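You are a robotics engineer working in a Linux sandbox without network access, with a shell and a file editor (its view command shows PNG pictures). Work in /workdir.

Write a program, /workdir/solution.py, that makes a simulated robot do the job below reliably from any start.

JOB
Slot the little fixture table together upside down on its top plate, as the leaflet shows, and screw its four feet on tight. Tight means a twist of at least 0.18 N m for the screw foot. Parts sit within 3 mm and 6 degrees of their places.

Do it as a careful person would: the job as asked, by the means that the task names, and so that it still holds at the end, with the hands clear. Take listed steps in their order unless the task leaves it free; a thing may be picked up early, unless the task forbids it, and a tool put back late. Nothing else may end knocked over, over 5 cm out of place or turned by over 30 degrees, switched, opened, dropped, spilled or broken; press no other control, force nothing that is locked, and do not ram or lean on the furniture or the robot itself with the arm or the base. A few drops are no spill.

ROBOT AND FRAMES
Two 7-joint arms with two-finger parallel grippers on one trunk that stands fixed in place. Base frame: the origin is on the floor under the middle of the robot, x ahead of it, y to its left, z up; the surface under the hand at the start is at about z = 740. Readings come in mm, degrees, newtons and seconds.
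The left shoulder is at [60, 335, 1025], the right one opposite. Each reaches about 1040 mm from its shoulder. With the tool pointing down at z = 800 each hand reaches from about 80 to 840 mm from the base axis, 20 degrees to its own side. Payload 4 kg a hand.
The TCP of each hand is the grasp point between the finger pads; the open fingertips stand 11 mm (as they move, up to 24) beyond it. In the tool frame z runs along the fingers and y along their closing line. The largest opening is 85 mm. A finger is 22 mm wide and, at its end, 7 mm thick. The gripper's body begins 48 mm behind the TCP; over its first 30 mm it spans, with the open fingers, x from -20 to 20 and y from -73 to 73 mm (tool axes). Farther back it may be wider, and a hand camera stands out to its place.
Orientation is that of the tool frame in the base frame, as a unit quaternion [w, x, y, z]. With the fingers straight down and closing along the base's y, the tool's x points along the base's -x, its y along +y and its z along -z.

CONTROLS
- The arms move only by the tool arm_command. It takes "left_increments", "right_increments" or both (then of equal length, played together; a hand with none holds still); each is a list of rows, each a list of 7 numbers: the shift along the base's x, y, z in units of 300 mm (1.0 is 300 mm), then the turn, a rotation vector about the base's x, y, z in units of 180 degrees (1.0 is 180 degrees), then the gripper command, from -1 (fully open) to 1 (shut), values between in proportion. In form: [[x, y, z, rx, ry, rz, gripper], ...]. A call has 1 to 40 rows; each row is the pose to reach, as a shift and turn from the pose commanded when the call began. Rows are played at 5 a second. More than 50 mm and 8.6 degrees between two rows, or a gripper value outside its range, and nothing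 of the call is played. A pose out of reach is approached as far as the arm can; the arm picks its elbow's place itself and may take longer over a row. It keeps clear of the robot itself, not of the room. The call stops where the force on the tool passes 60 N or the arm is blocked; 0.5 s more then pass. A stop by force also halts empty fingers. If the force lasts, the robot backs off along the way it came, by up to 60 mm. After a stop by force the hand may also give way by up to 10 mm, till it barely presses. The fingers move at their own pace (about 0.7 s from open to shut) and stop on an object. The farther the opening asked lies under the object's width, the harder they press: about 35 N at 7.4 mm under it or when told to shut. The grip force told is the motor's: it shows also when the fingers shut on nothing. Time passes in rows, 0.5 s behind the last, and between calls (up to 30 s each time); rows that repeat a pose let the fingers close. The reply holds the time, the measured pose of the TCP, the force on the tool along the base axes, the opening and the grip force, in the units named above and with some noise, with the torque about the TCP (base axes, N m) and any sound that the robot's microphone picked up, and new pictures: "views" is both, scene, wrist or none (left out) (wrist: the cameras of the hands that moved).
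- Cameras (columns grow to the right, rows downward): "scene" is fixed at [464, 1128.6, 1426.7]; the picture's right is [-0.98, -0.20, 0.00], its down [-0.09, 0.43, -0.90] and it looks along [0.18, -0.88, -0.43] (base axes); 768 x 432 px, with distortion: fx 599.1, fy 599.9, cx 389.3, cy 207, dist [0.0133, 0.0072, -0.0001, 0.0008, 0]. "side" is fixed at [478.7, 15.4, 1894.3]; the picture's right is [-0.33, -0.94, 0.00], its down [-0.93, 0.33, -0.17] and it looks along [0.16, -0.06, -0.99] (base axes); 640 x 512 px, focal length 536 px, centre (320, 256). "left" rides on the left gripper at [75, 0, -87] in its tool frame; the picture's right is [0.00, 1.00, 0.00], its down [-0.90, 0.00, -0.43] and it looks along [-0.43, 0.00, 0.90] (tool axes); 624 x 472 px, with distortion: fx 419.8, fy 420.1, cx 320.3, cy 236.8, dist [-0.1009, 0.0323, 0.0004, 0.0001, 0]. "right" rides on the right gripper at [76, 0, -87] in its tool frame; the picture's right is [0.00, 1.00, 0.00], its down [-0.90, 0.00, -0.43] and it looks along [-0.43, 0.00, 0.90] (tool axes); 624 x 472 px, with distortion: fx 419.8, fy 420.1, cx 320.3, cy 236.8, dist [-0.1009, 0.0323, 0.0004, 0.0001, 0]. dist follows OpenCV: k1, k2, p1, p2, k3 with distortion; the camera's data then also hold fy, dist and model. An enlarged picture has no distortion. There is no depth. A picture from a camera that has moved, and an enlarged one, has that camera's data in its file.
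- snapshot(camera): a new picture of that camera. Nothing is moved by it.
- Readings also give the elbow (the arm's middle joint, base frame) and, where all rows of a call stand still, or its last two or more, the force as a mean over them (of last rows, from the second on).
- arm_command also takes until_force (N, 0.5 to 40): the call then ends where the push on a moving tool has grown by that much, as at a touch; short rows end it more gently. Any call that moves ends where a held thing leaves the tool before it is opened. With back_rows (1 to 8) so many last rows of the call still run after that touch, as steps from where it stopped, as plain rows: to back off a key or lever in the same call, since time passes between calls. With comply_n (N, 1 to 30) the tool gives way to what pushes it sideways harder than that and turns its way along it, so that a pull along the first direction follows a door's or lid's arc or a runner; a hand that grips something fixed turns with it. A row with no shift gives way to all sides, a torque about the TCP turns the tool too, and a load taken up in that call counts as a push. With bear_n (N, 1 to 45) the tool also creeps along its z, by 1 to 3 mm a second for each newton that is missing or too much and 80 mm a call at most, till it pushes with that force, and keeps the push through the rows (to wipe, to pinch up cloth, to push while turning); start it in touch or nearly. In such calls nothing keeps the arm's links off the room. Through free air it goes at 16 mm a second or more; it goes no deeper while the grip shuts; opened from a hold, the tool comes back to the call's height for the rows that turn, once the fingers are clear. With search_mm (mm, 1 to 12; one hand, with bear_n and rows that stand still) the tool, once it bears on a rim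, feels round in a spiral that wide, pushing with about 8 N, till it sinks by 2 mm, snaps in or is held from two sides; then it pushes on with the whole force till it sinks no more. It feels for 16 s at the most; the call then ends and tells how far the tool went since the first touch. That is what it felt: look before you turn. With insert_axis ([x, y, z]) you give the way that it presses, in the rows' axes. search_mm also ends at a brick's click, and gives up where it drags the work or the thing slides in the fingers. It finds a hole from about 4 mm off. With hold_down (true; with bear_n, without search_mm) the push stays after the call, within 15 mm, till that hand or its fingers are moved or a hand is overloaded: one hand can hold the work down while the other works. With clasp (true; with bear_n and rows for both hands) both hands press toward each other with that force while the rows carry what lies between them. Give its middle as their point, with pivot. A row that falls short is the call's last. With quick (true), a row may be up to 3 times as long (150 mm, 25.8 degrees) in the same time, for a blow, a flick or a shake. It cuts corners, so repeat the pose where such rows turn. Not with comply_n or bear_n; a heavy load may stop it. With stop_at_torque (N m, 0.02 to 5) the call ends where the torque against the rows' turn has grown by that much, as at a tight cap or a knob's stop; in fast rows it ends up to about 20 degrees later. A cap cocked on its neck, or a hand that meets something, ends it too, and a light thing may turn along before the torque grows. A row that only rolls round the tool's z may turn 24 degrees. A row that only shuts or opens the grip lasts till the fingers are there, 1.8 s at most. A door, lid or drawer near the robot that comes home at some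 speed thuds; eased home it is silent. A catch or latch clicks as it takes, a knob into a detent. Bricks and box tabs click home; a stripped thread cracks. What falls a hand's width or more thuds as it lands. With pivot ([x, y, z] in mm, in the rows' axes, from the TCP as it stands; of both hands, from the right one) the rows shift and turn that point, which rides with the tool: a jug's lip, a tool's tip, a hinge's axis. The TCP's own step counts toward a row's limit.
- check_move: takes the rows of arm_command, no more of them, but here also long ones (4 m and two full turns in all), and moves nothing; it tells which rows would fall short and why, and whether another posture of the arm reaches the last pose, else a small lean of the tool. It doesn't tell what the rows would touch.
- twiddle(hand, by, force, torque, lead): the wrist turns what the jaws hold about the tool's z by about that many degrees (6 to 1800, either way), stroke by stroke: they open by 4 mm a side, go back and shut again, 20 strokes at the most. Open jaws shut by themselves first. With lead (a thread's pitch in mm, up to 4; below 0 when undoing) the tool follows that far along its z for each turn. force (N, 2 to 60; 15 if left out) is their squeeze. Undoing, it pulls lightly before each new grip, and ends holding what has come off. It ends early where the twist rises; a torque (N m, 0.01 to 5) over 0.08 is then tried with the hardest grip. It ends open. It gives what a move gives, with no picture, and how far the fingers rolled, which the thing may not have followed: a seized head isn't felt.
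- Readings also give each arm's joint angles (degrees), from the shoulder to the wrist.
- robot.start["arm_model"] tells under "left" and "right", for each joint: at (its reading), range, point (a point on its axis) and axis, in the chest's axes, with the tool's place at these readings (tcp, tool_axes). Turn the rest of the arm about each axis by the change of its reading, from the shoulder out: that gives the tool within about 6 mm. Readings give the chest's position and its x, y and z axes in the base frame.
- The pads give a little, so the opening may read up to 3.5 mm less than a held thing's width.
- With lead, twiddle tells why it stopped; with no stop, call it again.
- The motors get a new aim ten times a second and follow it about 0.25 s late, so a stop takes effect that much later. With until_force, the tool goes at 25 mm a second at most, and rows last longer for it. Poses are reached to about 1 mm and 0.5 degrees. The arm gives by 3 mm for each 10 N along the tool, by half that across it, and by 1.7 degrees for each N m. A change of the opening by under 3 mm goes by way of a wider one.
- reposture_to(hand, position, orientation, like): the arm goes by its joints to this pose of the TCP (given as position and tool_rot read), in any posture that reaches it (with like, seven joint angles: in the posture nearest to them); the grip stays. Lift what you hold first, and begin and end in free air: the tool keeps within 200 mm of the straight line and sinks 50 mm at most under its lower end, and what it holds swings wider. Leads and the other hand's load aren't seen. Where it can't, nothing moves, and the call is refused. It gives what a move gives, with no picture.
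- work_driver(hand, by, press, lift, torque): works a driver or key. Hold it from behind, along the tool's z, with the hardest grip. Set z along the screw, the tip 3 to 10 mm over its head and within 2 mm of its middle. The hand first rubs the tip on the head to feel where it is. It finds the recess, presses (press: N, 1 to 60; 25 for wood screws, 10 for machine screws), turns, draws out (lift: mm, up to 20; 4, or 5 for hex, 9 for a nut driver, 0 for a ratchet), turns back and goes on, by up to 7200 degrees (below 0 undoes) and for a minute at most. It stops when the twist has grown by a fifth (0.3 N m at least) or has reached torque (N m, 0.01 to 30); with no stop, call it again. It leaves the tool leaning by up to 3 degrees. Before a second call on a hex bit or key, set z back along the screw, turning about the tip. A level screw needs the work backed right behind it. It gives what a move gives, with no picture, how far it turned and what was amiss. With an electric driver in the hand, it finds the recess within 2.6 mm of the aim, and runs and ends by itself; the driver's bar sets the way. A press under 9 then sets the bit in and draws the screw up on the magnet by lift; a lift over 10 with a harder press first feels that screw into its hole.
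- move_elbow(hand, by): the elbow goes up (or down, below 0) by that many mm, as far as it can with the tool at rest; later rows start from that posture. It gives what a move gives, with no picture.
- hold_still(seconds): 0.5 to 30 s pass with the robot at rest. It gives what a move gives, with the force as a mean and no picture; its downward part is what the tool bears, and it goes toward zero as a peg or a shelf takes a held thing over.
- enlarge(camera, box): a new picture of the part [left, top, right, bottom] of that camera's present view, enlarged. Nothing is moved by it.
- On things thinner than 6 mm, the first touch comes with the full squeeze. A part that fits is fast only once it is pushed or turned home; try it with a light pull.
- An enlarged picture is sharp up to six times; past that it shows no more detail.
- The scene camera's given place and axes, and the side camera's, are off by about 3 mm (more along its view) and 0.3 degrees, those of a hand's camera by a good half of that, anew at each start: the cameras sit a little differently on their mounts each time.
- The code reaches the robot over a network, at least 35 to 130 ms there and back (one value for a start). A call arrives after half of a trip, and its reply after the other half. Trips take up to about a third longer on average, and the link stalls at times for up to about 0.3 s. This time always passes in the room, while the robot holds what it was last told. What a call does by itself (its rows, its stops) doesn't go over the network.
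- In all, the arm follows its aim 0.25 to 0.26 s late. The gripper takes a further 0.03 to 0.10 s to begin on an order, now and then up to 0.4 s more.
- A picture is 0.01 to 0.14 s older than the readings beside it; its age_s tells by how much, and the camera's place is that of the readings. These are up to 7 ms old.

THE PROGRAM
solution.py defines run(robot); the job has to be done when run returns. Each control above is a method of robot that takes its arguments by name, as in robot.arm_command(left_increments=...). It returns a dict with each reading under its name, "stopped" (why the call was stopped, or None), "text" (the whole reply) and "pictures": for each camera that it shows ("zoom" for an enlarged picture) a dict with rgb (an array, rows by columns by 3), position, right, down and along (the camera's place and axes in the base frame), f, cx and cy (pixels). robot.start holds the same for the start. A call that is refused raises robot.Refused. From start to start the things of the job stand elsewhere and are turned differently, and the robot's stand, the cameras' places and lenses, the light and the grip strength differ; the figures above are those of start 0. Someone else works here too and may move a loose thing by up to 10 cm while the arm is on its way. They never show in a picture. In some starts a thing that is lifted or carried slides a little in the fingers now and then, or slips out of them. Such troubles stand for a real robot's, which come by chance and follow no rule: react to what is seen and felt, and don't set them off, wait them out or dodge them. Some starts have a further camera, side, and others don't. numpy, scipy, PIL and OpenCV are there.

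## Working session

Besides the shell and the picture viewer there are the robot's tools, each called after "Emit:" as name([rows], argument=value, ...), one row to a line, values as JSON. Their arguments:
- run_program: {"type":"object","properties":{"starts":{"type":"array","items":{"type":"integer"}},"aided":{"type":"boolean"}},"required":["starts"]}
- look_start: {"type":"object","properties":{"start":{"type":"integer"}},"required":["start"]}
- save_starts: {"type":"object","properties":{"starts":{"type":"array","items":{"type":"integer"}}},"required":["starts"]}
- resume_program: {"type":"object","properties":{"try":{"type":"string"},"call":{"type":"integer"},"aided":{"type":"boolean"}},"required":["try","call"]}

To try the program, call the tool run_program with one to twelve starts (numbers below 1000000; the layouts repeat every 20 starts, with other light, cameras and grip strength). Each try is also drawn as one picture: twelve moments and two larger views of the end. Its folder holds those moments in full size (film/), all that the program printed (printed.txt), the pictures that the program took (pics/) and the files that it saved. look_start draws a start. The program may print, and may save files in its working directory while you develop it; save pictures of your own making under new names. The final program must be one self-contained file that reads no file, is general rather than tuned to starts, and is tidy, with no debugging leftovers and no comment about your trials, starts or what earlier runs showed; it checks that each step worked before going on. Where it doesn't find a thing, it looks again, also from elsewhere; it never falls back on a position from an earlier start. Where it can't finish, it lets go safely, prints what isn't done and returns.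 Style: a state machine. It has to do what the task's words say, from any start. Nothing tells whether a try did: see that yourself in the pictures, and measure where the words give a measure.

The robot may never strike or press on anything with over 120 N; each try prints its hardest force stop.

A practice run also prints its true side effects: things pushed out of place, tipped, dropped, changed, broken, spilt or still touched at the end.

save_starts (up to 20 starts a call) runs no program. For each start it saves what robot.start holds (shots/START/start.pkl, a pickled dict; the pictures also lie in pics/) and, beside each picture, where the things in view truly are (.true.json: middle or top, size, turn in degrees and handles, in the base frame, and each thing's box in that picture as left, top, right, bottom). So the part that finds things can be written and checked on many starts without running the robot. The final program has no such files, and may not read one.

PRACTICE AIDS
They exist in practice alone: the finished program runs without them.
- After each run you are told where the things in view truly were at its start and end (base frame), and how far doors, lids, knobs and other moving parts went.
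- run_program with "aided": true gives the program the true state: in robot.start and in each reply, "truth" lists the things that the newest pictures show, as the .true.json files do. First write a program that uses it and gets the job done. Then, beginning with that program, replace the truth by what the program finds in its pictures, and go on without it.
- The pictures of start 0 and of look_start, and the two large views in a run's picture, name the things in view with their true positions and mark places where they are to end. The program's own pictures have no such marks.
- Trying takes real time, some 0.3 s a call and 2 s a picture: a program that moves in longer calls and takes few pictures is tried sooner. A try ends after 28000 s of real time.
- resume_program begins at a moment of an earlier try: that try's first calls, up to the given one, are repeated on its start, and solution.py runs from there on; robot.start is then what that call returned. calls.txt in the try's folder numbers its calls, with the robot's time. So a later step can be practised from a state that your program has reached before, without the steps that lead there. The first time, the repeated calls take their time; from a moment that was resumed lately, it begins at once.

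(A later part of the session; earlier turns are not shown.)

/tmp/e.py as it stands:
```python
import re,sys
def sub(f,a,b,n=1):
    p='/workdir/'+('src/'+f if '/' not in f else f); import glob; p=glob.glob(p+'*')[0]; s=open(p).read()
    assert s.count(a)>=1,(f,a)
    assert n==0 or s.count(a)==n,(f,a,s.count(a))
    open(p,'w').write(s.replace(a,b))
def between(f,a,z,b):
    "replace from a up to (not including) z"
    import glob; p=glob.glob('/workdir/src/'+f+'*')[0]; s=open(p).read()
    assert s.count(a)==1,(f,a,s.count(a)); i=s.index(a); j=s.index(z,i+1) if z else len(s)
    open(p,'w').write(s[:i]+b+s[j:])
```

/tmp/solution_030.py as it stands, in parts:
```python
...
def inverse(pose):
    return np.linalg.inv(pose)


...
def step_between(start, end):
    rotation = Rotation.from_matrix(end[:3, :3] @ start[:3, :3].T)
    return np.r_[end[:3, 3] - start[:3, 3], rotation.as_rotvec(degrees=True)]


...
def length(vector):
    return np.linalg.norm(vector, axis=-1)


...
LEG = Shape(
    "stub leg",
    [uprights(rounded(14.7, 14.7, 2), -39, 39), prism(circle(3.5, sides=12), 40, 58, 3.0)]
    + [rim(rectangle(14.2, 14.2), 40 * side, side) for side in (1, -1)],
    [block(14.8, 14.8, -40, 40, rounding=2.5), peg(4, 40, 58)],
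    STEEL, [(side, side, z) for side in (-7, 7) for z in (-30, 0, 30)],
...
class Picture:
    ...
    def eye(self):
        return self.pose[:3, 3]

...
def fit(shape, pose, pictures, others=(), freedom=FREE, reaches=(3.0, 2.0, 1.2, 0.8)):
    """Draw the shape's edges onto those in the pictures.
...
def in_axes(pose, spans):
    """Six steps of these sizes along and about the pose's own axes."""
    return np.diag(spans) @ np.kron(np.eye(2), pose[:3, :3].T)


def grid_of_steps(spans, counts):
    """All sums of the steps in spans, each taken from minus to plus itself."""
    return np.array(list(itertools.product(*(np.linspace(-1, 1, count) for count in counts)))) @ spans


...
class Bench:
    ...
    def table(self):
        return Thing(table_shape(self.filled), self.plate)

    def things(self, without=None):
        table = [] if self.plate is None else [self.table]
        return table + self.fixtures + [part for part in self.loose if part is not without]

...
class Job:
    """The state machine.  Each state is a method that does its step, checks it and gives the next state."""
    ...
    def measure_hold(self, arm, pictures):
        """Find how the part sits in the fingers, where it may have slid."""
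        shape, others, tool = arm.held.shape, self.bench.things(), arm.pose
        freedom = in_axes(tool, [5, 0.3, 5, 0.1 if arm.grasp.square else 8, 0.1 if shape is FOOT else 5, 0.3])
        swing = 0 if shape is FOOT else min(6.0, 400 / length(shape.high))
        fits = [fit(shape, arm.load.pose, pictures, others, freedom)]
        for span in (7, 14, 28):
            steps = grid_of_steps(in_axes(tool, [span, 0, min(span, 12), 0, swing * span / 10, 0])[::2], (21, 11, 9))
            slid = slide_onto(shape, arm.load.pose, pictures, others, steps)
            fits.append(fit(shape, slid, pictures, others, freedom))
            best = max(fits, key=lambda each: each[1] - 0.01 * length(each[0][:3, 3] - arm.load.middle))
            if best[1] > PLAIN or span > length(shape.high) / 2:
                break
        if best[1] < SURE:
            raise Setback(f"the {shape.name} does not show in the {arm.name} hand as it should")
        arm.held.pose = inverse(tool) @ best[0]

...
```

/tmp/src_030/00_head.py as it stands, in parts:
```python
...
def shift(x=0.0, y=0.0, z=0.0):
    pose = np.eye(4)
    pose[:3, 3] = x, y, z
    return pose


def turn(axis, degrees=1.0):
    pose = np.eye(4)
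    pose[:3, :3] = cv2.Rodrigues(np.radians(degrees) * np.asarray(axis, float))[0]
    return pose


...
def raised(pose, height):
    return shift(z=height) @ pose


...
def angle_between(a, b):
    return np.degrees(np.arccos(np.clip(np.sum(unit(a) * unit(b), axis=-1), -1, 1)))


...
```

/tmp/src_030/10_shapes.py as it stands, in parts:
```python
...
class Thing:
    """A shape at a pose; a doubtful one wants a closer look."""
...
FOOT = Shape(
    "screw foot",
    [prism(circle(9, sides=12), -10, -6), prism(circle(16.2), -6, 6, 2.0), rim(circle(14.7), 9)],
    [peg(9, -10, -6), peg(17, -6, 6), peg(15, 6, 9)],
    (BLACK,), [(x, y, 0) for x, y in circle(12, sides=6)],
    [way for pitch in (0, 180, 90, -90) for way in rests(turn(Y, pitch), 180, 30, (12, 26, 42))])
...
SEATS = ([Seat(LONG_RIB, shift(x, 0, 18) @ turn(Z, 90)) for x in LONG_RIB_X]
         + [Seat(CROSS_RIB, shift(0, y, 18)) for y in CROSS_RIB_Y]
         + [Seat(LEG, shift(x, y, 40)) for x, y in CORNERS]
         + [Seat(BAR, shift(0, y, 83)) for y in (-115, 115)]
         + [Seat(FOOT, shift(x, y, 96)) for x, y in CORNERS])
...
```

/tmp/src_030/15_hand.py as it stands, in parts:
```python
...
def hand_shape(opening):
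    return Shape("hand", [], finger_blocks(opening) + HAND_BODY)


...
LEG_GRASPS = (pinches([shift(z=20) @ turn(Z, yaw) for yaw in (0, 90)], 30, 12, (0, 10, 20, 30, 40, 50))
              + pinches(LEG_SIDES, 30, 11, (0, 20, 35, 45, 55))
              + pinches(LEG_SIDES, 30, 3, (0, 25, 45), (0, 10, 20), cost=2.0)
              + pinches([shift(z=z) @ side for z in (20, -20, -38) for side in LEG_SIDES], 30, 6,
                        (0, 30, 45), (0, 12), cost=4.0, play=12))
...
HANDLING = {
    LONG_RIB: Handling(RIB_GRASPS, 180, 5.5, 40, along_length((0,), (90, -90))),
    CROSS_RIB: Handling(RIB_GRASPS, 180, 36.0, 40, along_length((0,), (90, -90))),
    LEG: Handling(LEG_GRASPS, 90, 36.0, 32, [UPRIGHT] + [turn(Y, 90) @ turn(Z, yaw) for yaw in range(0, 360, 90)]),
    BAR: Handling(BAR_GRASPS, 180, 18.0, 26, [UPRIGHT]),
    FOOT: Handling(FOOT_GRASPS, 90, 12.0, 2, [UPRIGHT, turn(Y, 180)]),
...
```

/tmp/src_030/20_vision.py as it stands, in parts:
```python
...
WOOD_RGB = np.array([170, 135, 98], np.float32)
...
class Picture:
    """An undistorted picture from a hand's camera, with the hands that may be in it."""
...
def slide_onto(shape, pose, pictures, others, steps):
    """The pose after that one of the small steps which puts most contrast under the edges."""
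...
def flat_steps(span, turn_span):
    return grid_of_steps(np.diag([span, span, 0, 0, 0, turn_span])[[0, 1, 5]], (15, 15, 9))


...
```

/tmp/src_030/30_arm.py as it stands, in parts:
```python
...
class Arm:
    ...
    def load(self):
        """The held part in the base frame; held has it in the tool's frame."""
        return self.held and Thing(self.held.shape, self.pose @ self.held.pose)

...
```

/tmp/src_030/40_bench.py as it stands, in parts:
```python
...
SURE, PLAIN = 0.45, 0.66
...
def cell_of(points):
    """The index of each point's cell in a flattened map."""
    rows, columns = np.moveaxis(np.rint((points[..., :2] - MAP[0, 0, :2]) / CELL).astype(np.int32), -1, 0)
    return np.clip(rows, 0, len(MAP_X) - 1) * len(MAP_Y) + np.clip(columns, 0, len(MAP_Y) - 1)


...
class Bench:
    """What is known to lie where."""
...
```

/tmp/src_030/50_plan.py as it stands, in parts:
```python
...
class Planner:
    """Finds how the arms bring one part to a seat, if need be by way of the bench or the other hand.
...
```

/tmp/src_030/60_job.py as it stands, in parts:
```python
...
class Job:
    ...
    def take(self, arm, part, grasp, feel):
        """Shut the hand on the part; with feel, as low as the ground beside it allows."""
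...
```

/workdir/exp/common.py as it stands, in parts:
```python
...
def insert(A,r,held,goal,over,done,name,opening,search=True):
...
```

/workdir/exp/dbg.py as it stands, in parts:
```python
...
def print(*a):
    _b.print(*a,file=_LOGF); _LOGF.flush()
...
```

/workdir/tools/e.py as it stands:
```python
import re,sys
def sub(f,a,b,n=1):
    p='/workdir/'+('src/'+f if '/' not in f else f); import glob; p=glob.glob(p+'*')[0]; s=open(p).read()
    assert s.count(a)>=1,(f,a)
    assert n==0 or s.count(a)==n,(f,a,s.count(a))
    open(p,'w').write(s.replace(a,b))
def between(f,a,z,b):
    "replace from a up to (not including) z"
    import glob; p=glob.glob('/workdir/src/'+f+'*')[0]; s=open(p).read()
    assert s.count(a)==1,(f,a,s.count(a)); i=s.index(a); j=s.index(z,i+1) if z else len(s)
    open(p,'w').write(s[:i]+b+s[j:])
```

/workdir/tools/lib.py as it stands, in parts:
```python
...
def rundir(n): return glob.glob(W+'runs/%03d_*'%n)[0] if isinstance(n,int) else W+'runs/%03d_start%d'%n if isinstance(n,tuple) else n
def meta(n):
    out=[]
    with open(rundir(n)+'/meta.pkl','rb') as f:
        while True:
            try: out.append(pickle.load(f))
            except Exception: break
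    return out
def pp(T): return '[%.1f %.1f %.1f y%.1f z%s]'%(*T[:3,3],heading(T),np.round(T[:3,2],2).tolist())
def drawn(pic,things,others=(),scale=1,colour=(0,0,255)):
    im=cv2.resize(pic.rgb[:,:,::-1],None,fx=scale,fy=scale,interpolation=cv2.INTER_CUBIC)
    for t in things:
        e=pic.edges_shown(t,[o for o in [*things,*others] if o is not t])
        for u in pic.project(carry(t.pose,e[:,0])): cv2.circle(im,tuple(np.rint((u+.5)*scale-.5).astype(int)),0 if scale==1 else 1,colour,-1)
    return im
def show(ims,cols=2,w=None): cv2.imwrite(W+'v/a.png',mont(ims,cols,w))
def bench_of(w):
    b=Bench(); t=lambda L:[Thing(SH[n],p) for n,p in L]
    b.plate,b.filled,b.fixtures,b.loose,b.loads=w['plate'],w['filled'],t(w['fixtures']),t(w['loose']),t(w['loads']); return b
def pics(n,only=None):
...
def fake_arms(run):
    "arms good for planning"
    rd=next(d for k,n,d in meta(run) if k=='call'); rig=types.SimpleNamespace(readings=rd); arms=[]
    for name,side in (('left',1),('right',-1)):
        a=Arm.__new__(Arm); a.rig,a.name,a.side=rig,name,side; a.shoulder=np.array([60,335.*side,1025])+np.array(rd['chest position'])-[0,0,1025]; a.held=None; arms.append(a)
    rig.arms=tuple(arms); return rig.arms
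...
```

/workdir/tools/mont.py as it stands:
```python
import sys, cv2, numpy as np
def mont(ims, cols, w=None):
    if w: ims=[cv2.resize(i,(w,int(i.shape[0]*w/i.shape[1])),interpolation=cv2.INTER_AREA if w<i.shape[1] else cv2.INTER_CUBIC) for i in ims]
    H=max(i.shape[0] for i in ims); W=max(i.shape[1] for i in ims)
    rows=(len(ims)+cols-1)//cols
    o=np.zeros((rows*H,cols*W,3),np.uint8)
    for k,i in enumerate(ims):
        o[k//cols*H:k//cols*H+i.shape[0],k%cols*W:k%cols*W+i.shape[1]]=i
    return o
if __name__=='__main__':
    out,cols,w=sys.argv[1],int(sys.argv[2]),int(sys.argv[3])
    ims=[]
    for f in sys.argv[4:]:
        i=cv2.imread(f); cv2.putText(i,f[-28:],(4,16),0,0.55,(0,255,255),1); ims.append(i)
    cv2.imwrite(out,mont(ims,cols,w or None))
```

View /workdir/v/a.png

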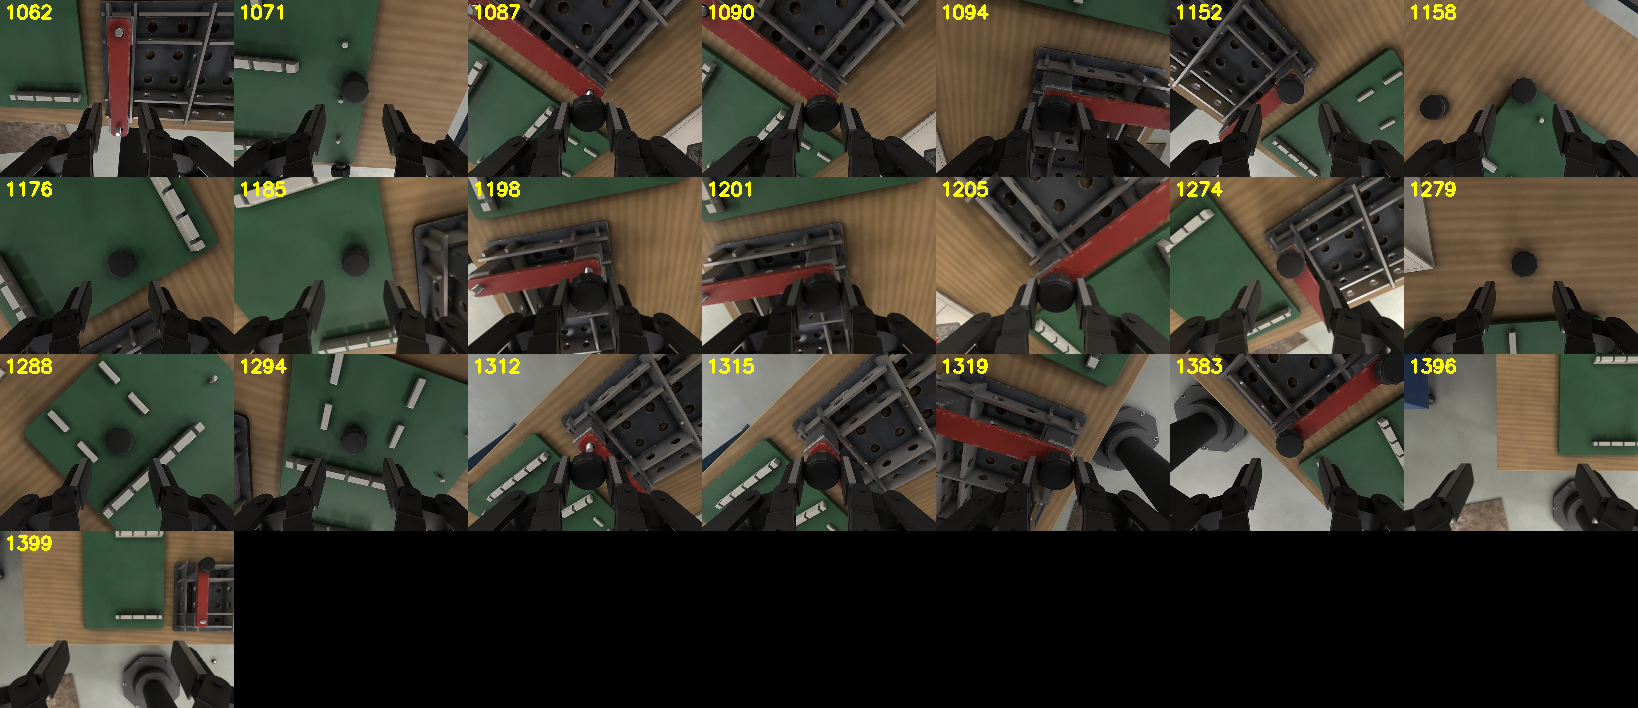

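```bash
cd /workdir && python3 - <<'EOF'
import glob
d='runs/031_start92'
L=[l.split() for l in open(d+'/calls.txt') if l.split() and l.split()[0].isdigit()]
E=[l for l in L if l[3]=='enlarge']; P=sorted(int(f.split('/')[-1].split('_')[0]) for f in glob.glob(d+'/pics/*_zoom.png'))
print(len(E),len(P)); m=dict(zip(P,E)); print(m[956],m[1071],m[1383],m[1396])
print([' '.join(l[i] for i in (0,1,3)) for l in L if int(m[1383][0])<=int(l[0])<=int(m[1396][0])])
print([p for p in P if 890<p<960])
EOF
grep -h -E "PLAN screw foot \[49|SEARCH screw" runs/02[19]_start{12,72}/log.txt 2>/dev/null | cut -c1-220
```

```text
618 618
['901', '1185.3', 's', 'enlarge'] ['1014', '1361.8', 's', 'enlarge'] ['1319', '1940.5', 's', 'enlarge'] ['1332', '1963.8', 's', 'enlarge']
['1319 1940.5 enlarge', '1320 1942.7 check_move', '1321 1944.9 arm_command', '1322 1945.0 check_move', '1323 1946.8 arm_command', '1324 1949.8 arm_command', '1325 1951.4 arm_command', '1326 1956.4 arm_command', '1327 1958.4 arm_command', '1328 1958.5 check_move', '1329 1961.3 arm_command', '1330 1961.3 check_move', '1331 1963.7 arm_command', '1332 1963.8 enlarge']
[891, 894, 897, 900, 905, 911, 914, 919, 926, 929, 934, 937, 943, 948, 953, 956]
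  SEARCH screw foot [899.7 -424.5 750.0 y60] 0.80 [811.6 -509.6 762.0 y151] 0.79 [652.2 -503.0 762.0 y29] 0.75 [495.7 -491.0 753.1 y-1 t26>-178] 0.55 | next (1039 -655 0.38*1.00) (1017 -655 0.37*1.00)
  SEARCH screw foot | next (1039 -655 0.38*1.00) (499 -488 0.43*0.87)
  SEARCH screw foot [494.6 -490.3 756.4 y0 t43>176] 0.54 | next (683 -16 0.58*0.73) (684 -59 0.53*0.77)
  SEARCH screw foot [494.4 -490.4 756.4 y-1 t46>172] 0.56 | next (683 -16 0.58*0.73) (684 -59 0.52*0.77)
  SEARCH screw foot | next (554 -100 0.56*0.77) (683 -104 0.51*0.76)
  SEARCH screw foot [494.9 -489.8 757.1 y180 t139>-5] 0.57 | next (555 -100 0.51*0.78) (550 -104 0.48*0.79)
  SEARCH screw foot [494.4 -490.1 756.5 y1 t46>172] 0.55 | next (555 -100 0.51*0.78) (550 -104 0.48*0.79)
  SEARCH screw foot [494.6 -490.7 756.0 y1 t42>176] 0.51 | next (683 -15 0.54*0.68) (683 -111 0.54*0.67)
  SEARCH screw foot [494.2 -490.7 756.3 y0 t46>173] 0.54 | next (683 -15 0.54*0.68) (683 -111 0.54*0.67)
  PLAN screw foot [494.2 -490.7 756.3 y0 t46>173] right grasp [6.6 1.8 18.6 y15 t144>-165] c2.7 rest [620.0 -364.0 762.0 y60]
  PLAN screw foot [491.7 -490.8 756.3 y13 t46>-174] right grasp [5.9 -3.4 18.6 y-30 t144>150] c2.7 rest [620.0 -412.0 762.0 y-30]
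  PLAN screw foot [492.2 -490.1 756.3 y7 t46>179] right grasp [5.9 -3.4 18.6 y-30 t144>150] c2.7 rest [620.0 -412.0 762.0 y-30]
  PLAN screw foot [492.2 -489.8 756.3 y6 t46>179] right grasp [5.9 -3.4 18.6 y-30 t144>150] c2.7 rest [620.0 -412.0 762.0 y-30]
  SEARCH screw foot [604.9 -298.0 762.0 y29] 0.77 | next (683 -19 0.52*0.72) (683 -18 0.53*0.67)
  SEARCH screw foot [900.2 -424.4 750.0 y-143] 0.83>0.83*1.00 [652.5 -503.0 762.0 y90] 0.77>0.77*1.00 [811.7 -510.2 762.0 y89] 0.53>0.73*1.00 [494.2 -490.7 756.5 y-179 t54>-177] 0.77>0.77*0.96 | next (1026 -666 0.39>0.44
  SEARCH screw foot [494.2 -490.7 756.4 y-154 t54>-177] 0.72>0.72*0.91 | next (953 -651 0.56>0.57*0.80)
  SEARCH screw foot [493.9 -490.7 758.1 y60 t49>179] 0.78>0.78*1.00 | next (887 -660 0.54>0.56*1.00) (582 19 0.46>0.51*0.74)
  SEARCH screw foot [493.4 -490.7 757.3 y178 t51>-178] 0.74>0.74*0.96 | next (887 -660 0.54>0.56*1.00) (543 107 0.38>0.39*0.90)
  SEARCH screw foot [547.3 31.9 736.8 y6 t74>177] 0.62>0.74*1.00 | next (494 -490 0.81>0.81*0.87) (586 -30 0.55>0.55*0.80)
  SEARCH screw foot [493.2 -491.1 756.4 y-31 t129>8] 0.58>0.75*0.84 | next (548 -80 0.43>0.47*0.78)
  SEARCH screw foot [494.4 -490.7 756.0 y176 t54>-178] 0.72>0.72*0.86 | next (714 7 0.56>0.56*0.82) (552 -71 0.42>0.42*0.89)
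  SEARCH screw foot [494.4 -491.0 757.9 y-13 t54>-177] 0.74>0.74*0.99 | next (714 0 0.52>0.52*0.97) (682 -14 0.49>0.55*1.00)
  SEARCH screw foot [494.4 -490.8 758.2 y178 t54>-178] 0.75>0.75*0.92 | next (714 0 0.52>0.52*0.97) (682 -14 0.49>0.55*1.00)
  SEARCH screw foot [493.9 -490.3 758.0 y-39 t51>-179] 0.78>0.78*1.00 | next (585 18 0.44>0.46*0.77) (546 -109 0.46>0.47*0.73)
  SEARCH screw foot [493.7 -490.6 757.4 y-179 t50>-179] 0.73>0.73*0.97 | next (584 -12 0.42>0.42*0.72)
  SEARCH screw foot [672.2 217.6 762.0 y96] 0.73>0.73*1.00 [491.8 -491.0 756.7 y4 t90>6] 0.69>0.73*1.00 | next (549 -12 0.58>0.73*1.00) (711 -146 0.48>0.56*0.69)
  SEARCH screw foot [494.4 -490.4 756.3 y174 t54>-177] 0.73>0.73*0.91 | next (678 -99 0.52>0.54*0.87) (711 -146 0.48>0.56*0.69)
  SEARCH screw foot [493.6 -491.1 757.1 y-26 t59>-176] 0.81>0.81*0.99 [682.7 105.0 750.9 y-102 t168>-79] 0.65>0.65*0.98 | next (1031 -661 0.59>0.59*1.00) (712 -96 0.48>0.52*0.73)
  SEARCH screw foot [494.4 -490.7 756.9 y103 t56>179] 0.75>0.75*0.97 [682.7 105.0 750.9 y-102 t168>-79] 0.63>0.63*0.98 | next (1031 -661 0.59>0.59*1.00) (712 -96 0.48>0.52*0.73)
  PLAN screw foot [494.4 -490.7 756.9 y103 t56>179] right grasp [-0.0 -9.8 17.1 y90 t132>90] c4.8 rest [620.0 -332.0 762.0 y-15]
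  PLAN screw foot [493.6 -491.1 756.9 y106 t56>-178] right grasp [-0.0 -9.8 17.1 y90 t132>90] c4.8 rest [620.0 -332.0 762.0 y-15]
```

```bash
cd /workdir && cat > exp/brink.py <<'EOF'
exec(open('/workdir/tools/lib.py').read())
M=meta((29,72)); S=[d for k,n,d in M if k=='state' and d['name']=='choose' and any(abs(p[0,3]-494)<6 and abs(p[1,3]+491)<6 for _,p in d['world']['loose'])]
arms=fake_arms((29,72))
for a in arms: a.dead_ends=[]
b=bench_of(S[-1]['world']); b.inland=S[-1]['ground'].astype(float); print([pp(f.pose) for f in b.fixtures], len(b.filled),b.inland.take(cell_of(np.array([494,-491,0.]))))
for tilt in (40,46,50,54,58,62,68,75,82,90):
  out=[]
  for z in (754,756,758):
    for flip,yaw in ((0,0),(0,7),(180,7)):
      part=Thing(FOOT,shift(494,-490.7,z)@turn(Y,-tilt)@turn(Z,yaw)@turn(X,flip)); b.loose=[part]
      P=Planner(arms,b,part,[b.plate@SEATS[18].pose],[],False); c=P.picking; out.append('%d/%.0f'%(np.isfinite(c).any(axis=0).sum(),c.min()))
  print(tilt,out)
EOF
python3 exp/brink.py; sed -n '1316,1322p' runs/031_start92/calls.txt
```

```text
['[666.7 -388.7 752.0 y-1.5 z[0.0, 0.0, 1.0]]', '[679.9 238.5 752.0 y0.0 z[-0.0, -0.0, 1.0]]', '[893.7 -94.0 744.0 y3.4 z[-0.86, -0.05, 0.5]]'] 18 0.0
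40 ['10/4', '14/4', '14/4', '15/4', '15/4', '15/4', '15/4', '23/4', '23/4']
46 ['6/5', '8/5', '8/5', '11/5', '10/5', '10/5', '15/5', '10/5', '10/5']
50 ['6/6', '8/6', '8/6', '8/6', '10/6', '10/6', '10/6', '10/6', '10/6']
54 ['6/7', '6/7', '6/7', '6/7', '8/7', '8/7', '11/6', '8/6', '8/6']
58 ['5/8', '4/7', '4/7', '5/8', '6/7', '6/7', '7/7', '7/7', '7/7']
62 ['3/9', '3/9', '3/9', '3/9', '4/8', '4/8', '6/8', '7/8', '7/8']
68 ['3/10', '0/inf', '0/inf', '2/10', '0/inf', '0/inf', '2/10', '4/9', '4/9']
75 ['0/inf', '0/inf', '0/inf', '0/inf', '0/inf', '0/inf', '2/5', '2/5', '2/5']
82 ['2/5', '0/inf', '0/inf', '2/5', '4/5', '4/5', '6/5', '4/5', '4/5']
90 ['2/6', '4/6', '4/6', '6/5', '6/5', '6/5', '9/5', '8/5', '8/5']
1316 1938.5 s arm_command
1317 1940.3 s arm_command
1318 1940.4 s enlarge
1319 1940.5 s enlarge
1320 1942.7 s check_move
1321 1944.9 s arm_command
1322 1945.0 s check_move
```

```bash
cd /workdir && cat > tools/strip <<'EOF'
#!/usr/bin/env python3
"strip RUN START first last [kind z|w|a] [W]: a clean run's pictures"
import glob,cv2,json,sys
sys.path.insert(0,'/workdir/tools'); from mont import mont
r,s,a,b=map(int,sys.argv[1:5]); kind=(sys.argv[5:]or['a'])[0]; W=int((sys.argv[6:]or[200])[0]); d='/workdir/runs/%03d_start%d'%(r,s); ims=[]
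for n in sorted(int(f.split('/')[-1].split('_')[0]) for f in glob.glob(d+'/pics/*_zoom.png')):
    if a<=n<=b:
        wide=json.load(open(d+'/pics/%03d_zoom.json'%n))['f']<425
        if kind=='a' or wide==(kind=='w'):
            im=cv2.resize(cv2.imread(d+'/pics/%03d_zoom.png'%n),(W,W*472//624),interpolation=cv2.INTER_AREA); cv2.putText(im,str(n),(4,18),0,.6,(0,255,255),2); ims.append(im)
cv2.imwrite('/workdir/v/a.png',mont(ims,1400//W,None))
EOF
chmod +x tools/strip; tools/strip 31 92 600 705 z 230
```

```text
(no output)
```

View /workdir/v/a.png

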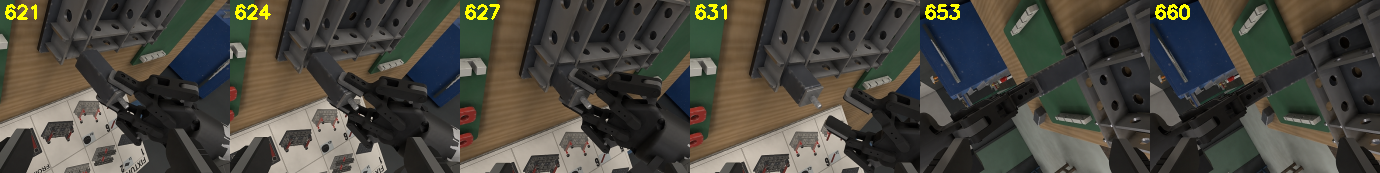

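```bash
cd /workdir && tools/strip 31 92 633 668 a 460; cp v/a.png v/b.png; ls runs/031_start93/pics | grep zoom.png | sort -n | tail -1; tools/strip 31 93 520 860 z 175
```

```text
1316_zoom.png
```

View /workdir/v/b.png

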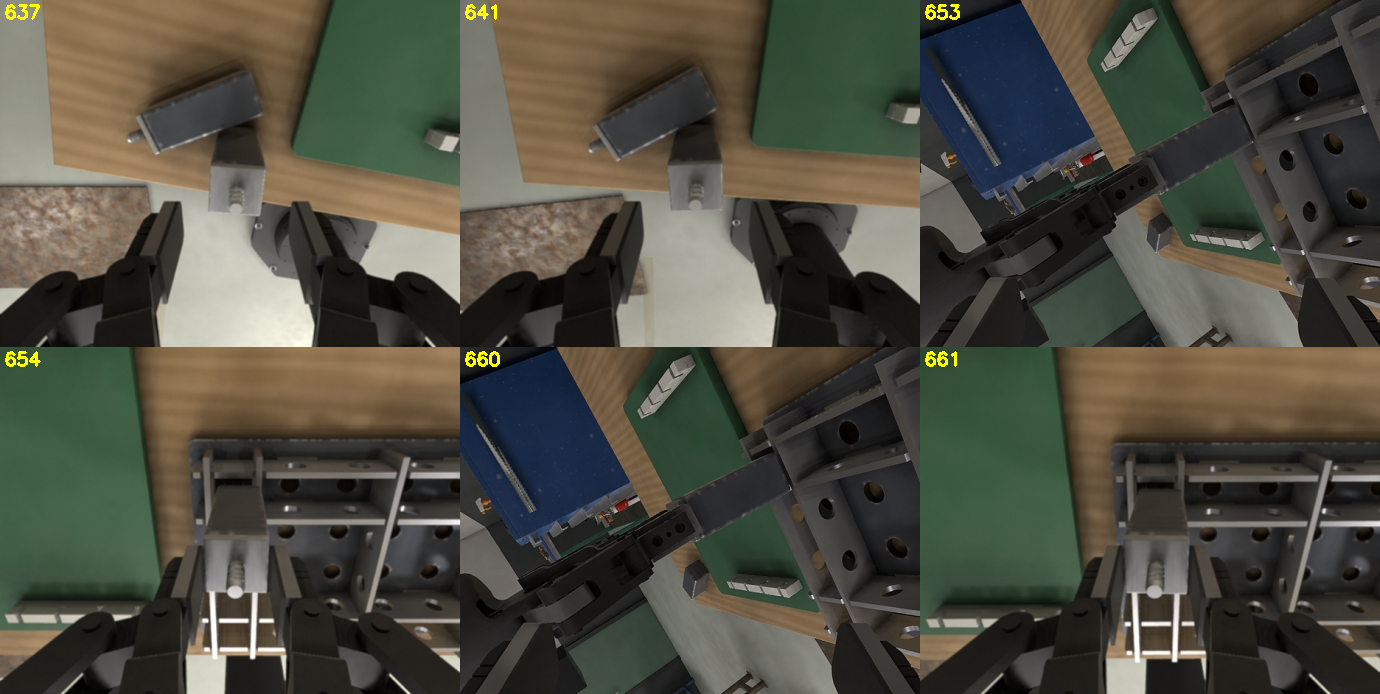

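View /workdir/v/a.png

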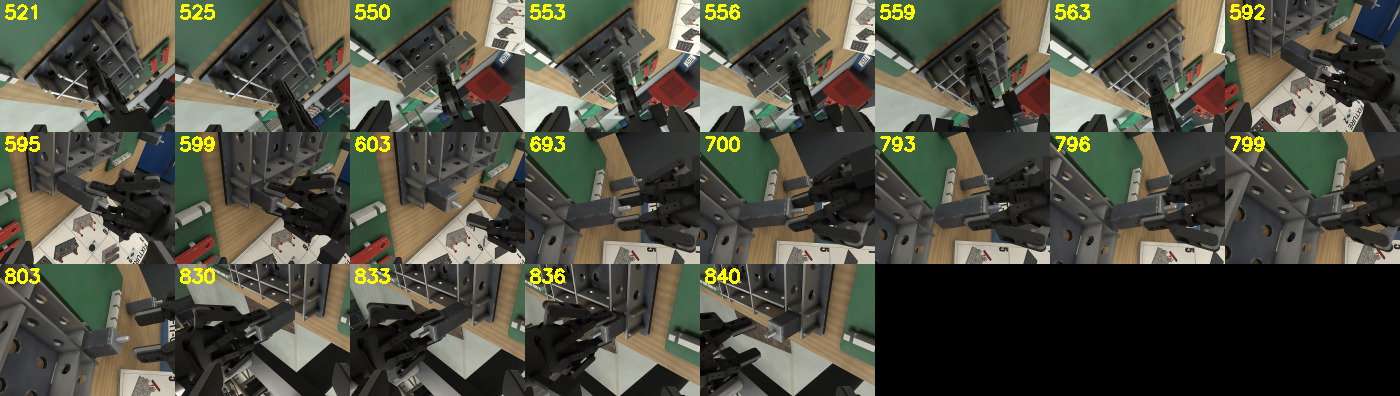

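```bash
cd /workdir; cat > /tmp/ed.py <<'EOF'
exec(open('tools/e.py').read())
sub('60','''            steps = grid_of_steps(in_axes(tool, [span, 0, min(span, 12), 0, swing * span / 10, 0])[::2], (21, 11, 9))
''','''            sag, count = (span, 25) if shape is LEG else (min(span, 12), 11)
            steps = grid_of_steps(in_axes(tool, [span, 0, sag, 0, swing * span / 10, 0])[::2], (21, count, 9))
''')
sub('60','''each[1] - 0.01 * length(each[0][:3, 3] - arm.load.middle))''','''each[1] - 0.01 * min(length(each[0][:3, 3] - arm.load.middle), 14))''')
EOF
python3 /tmp/ed.py; cat > exp/holds.py <<'EOF'
exec(open('/workdir/tools/lib.py').read())
import re
old={}
exec(open('/tmp/solution_030.py').read().split('    def measure_hold')[1].split('    # ------')[0].join(['if 1:\n    def measure_hold','']),globals(),old)
def both(P,tool,load,b):
    out=[]
    for f in (old['measure_hold'],Job.measure_hold):
        class A:
            pose=tool; held=Thing(load.shape,inverse(tool)@load.pose); grasp=types.SimpleNamespace(square=True); name='x'
            @property
            def load(s): return Thing(s.held.shape,s.pose@s.held.pose)
        a=A(); p=a.held.pose
        try: f(types.SimpleNamespace(bench=b),a,P); out.append(np.r_[step_between(p,a.held.pose)[[0,2,4]],fit(load.shape,a.load.pose,P,b.things(),np.eye(6)*.01)[1]].round(2))
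        except Setback: out.append(np.full(4,99.))
    return out
if __name__=='__main__':
  for arg in sys.argv[1:]:
    r=tuple(map(int,arg.split(':'))); txt=open(rundir(r)+'/log.txt').read()
    pairs=[(int(a),int(b)) for a,b in re.findall(r'#(\d+) \w picture\n +#(\d+) \w picture\n(?:  table.*\n)?  hold',txt)]
    legs={n for k,n,d in meta(r) if k=='pic' and any(x=='stub leg' for x,_ in d['world']['loads'])}
    pairs=[p for p in pairs if p[0] in legs]; same=0
    for a,b in pairs:
        P=pics(r,{a,b}); o=both([P[a],P[b]],P[b].tool,P[b].bench.loads[0],P[b].bench)
        if abs(o[0]-o[1])[:3].max()>.7 or o[0][3]<.62: print(r,a,*o)
        else: same+=1
    print(r,'same',same)
EOF
grep -c "leg met something" runs/02[4-9]*/log.txt | grep -v ":0"; (python3 exp/holds.py 28:39 28:57 28:66 28:49 29:78 27:9 &  python3 exp/holds.py 29:68 29:61 27:46 27:19 24:34 24:29; wait)
```

```text
Traceback (most recent call last):
  File "/workdir/exp/holds.py", line 23, in <module>
    P=pics(r,{a,b}); o=both([P[a],P[b]],P[b].tool,P[b].bench.loads[0],P[b].bench)
                       ~~~~^^^^^^^^^^^^^^^^^^^^^^^^^^^^^^^^^^^^^^^^^^^^^^^^^^^^^^
  File "/workdir/exp/holds.py", line 8, in both
    class A:
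  File "/workdir/exp/holds.py", line 9, in A
    pose=tool; held=Thing(load.shape,inverse(tool)@load.pose); grasp=types.SimpleNamespace(square=True); name='x'
                          ^^^^
NameError: name 'load' is not defined. Did you mean: 'float'?
Traceback (most recent call last):
  File "/workdir/exp/holds.py", line 23, in <module>
    P=pics(r,{a,b}); o=both([P[a],P[b]],P[b].tool,P[b].bench.loads[0],P[b].bench)
                       ~~~~^^^^^^^^^^^^^^^^^^^^^^^^^^^^^^^^^^^^^^^^^^^^^^^^^^^^^^
  File "/workdir/exp/holds.py", line 8, in both
    class A:
  File "/workdir/exp/holds.py", line 9, in A
    pose=tool; held=Thing(load.shape,inverse(tool)@load.pose); grasp=types.SimpleNamespace(square=True); name='x'
                          ^^^^
NameError: name 'load' is not defined. Did you mean: 'float'?
```

```bash
cd /workdir && sed -i 's/def both(P,tool,load,b)/def both(P,tool,L,b)/; s/Thing(load.shape,inverse(tool)@load.pose)/Thing(L.shape,inverse(tool)@L.pose)/; s/fit(load.shape,/fit(L.shape,/' exp/holds.py && cat > exp/holds2.py <<'EOF'
__name__='x'; exec(open('/workdir/exp/holds.py').read())
mount=next(inverse(d['hands'][0][1])@d['pose'] for k,n,d in meta((28,39)) if k=='pic')
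ims=[]
for s,a,plate,seat,filled in ((92,653,shift(621,-60,746),10,10),(92,660,shift(621,-60,746),10,10),(93,693,shift(628,40,746),10,10),(93,700,shift(628,40,746),10,10)):
    d=W+'runs/031_start%d/pics/'%s; arms=[]; D=[]
    for n in (a,a+1):
        j=json.load(open(d+'%d_zoom.json'%n)); j['rgb']=cv2.imread(d+'%d_zoom.png'%n)[:,:,::-1].copy(); C=shift(*j['position']); C[:3,:3]=Rotation.from_matrix(np.c_[j['right'],j['down'],j['along']]).as_matrix()
        arms.append(types.SimpleNamespace(mount=mount,pose=C@inverse(mount),width=85 if n==a else 29,wood=WOOD_RGB)); D.append(j)
    for x,y in (arms,arms[::-1]): x.other=y; x.hand=Thing(hand_shape(x.width),x.pose)
    P=[Picture(j,x) for j,x in zip(D,arms)]; b=Bench(); b.plate=plate; b.filled=frozenset(range(filled)); leg=Thing(LEG,raised(plate@SEATS[seat].pose,40))
    for p in P:
        g=slide_onto(b.table.shape,plate,[p],[leg],flat_steps(12,2)); g,sup=fit(b.table.shape,g,[p],[leg],np.diag([5,5,3,.3,.3,1])); p.tool=plate@inverse(g)@p.tool
    tool=P[1].tool; over=raised(plate@SEATS[seat].pose,56)
    L=min((Thing(LEG,tool@inverse(g.pose)) for g in LEG_GRASPS),key=lambda t:angle_between(t.pose[:3,2],Z)+length(t.middle-over[:3,3]))
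    o=both(P,tool,L,b); print(s,a,(L.middle-over[:3,3]).round(1),*o)
EOF
python3 exp/holds2.py; (python3 exp/holds.py 28:39 28:57 28:66 28:49 29:78 27:9 &  python3 exp/holds.py 29:68 29:61 27:46 27:19 24:34 24:29; wait)
```

```text
92 653 [-2.  -2.4  9.2] [-0.19 -0.25 -0.95  0.51] [-1.95 28.98 -1.97  0.79]
92 660 [-0.   0.1  9.1] [-0.4   7.35 -4.36  0.56] [-3.43 29.49 -3.44  0.73]
93 693 [ 3.4 -1.6  5.6] [-5.34 -6.56 -8.91  0.52] [-4.69 -5.75 -8.94  0.52]
93 700 [ 5.6 -0.8  0.5] [-9.13  7.04 -8.62  0.58] [-11.33  13.88  -7.42   0.62]
(29, 68) same 6
(29, 61) same 6
(27, 46) same 6
(27, 19) same 8
(24, 34) same 0
(24, 29) same 8
(28, 39) same 9
(28, 57) 650 [0.41 0.27 1.42 0.82] [ 0.56 -0.63 -0.51  0.83]
(28, 57) same 8
(28, 66) same 9
(28, 49) same 8
(29, 78) same 8
(27, 9) same 6
```

```bash
cd /workdir && cat >> exp/holds2.py <<'EOF'
    if s==93: print(sup,pp(tool),pp(L.pose)); ims+=[drawn(p,[L,b.table]) for p in P]
show(ims,2)
EOF
python3 exp/holds2.py | tail -4
```

```text
93 693 [ 3.4 -1.6  5.6] [-5.34 -6.56 -8.91  0.52] [-4.69 -5.75 -8.94  0.52]
0.854579351025717 [696.3 153.3 879.1 y-0.0 z[0.0, 0.0, -1.0]] [696.4 153.4 847.6 y180.0 z[-0.0, -0.0, 1.0]]
93 700 [ 5.6 -0.8  0.5] [-9.13  7.04 -8.62  0.58] [-11.33  13.88  -7.42   0.62]
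0.8201004243513926 [697.9 154.4 875.5 y0.2 z[0.14, -0.01, -0.99]] [698.6 154.2 842.5 y0.2 z[0.03, 0.01, 1.0]]
```

View /workdir/v/a.png

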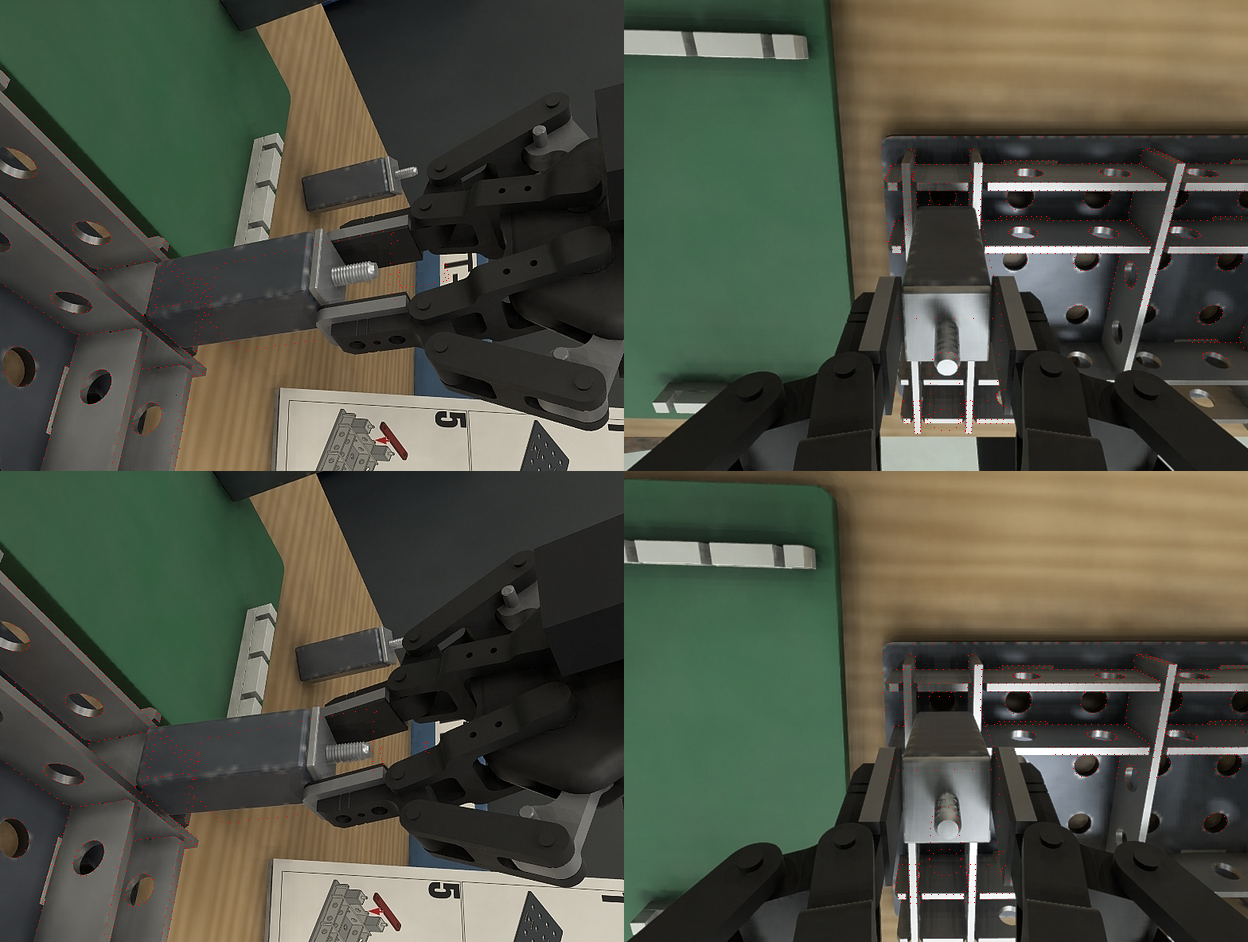

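```bash
cd /workdir && cat > /tmp/ed.py <<'EOF'
exec(open('tools/e.py').read())
between('60','''        fits = [fit(shape, arm.load.pose, pictures, others, freedom)]
''','''            if best[1] > PLAIN or span''','''        guesses = [tool @ shift(z=sag) @ arm.held.pose for sag in range(0, HANDLING[shape].sag + 1, 12)]
        fits = [fit(shape, arm.load.pose, pictures, others, freedom)]
        for span in (7, 14, 28):
            steps = grid_of_steps(in_axes(tool, [span, 0, min(span, 12), 0, swing * span / 10, 0])[::2], (21, 11, 9))
            fits += [fit(shape, slide_onto(shape, guess, pictures, others, steps), pictures, others, freedom)
                     for guess in guesses]
            best = max(fits, key=lambda each: each[1] - 0.01 * min(length(each[0][:3, 3] - arm.load.middle), 14))
''')
EOF
cat tools/e.py; python3 /tmp/ed.py; sed -n '/def measure_hold/,/arm.held.pose = inverse/p' src/60_job.py
```

```text
import re,sys
def sub(f,a,b,n=1):
    p='/workdir/'+('src/'+f if '/' not in f else f); import glob; p=glob.glob(p+'*')[0]; s=open(p).read()
    assert s.count(a)>=1,(f,a)
    assert n==0 or s.count(a)==n,(f,a,s.count(a))
    open(p,'w').write(s.replace(a,b))
def between(f,a,z,b):
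    "replace from a up to (not including) z"
    import glob; p=glob.glob('/workdir/src/'+f+'*')[0]; s=open(p).read()
    assert s.count(a)==1,(f,a,s.count(a)); i=s.index(a); j=s.index(z,i+1) if z else len(s)
    open(p,'w').write(s[:i]+b+s[j:])
    def measure_hold(self, arm, pictures):
        """Find how the part sits in the fingers, where it may have slid."""
        shape, others, tool = arm.held.shape, self.bench.things(), arm.pose
        freedom = in_axes(tool, [5, 0.3, 5, 0.1 if arm.grasp.square else 8, 0.1 if shape is FOOT else 5, 0.3])
        swing = 0 if shape is FOOT else min(6.0, 400 / length(shape.high))
        guesses = [tool @ shift(z=sag) @ arm.held.pose for sag in range(0, HANDLING[shape].sag + 1, 12)]
        fits = [fit(shape, arm.load.pose, pictures, others, freedom)]
        for span in (7, 14, 28):
            steps = grid_of_steps(in_axes(tool, [span, 0, min(span, 12), 0, swing * span / 10, 0])[::2], (21, 11, 9))
            fits += [fit(shape, slide_onto(shape, guess, pictures, others, steps), pictures, others, freedom)
                     for guess in guesses]
            best = max(fits, key=lambda each: each[1] - 0.01 * min(length(each[0][:3, 3] - arm.load.middle), 14))
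            if best[1] > PLAIN or span > length(shape.high) / 2:
                break
        if best[1] < SURE:
            raise Setback(f"the {shape.name} does not show in the {arm.name} hand as it should")
        arm.held.pose = inverse(tool) @ best[0]
```

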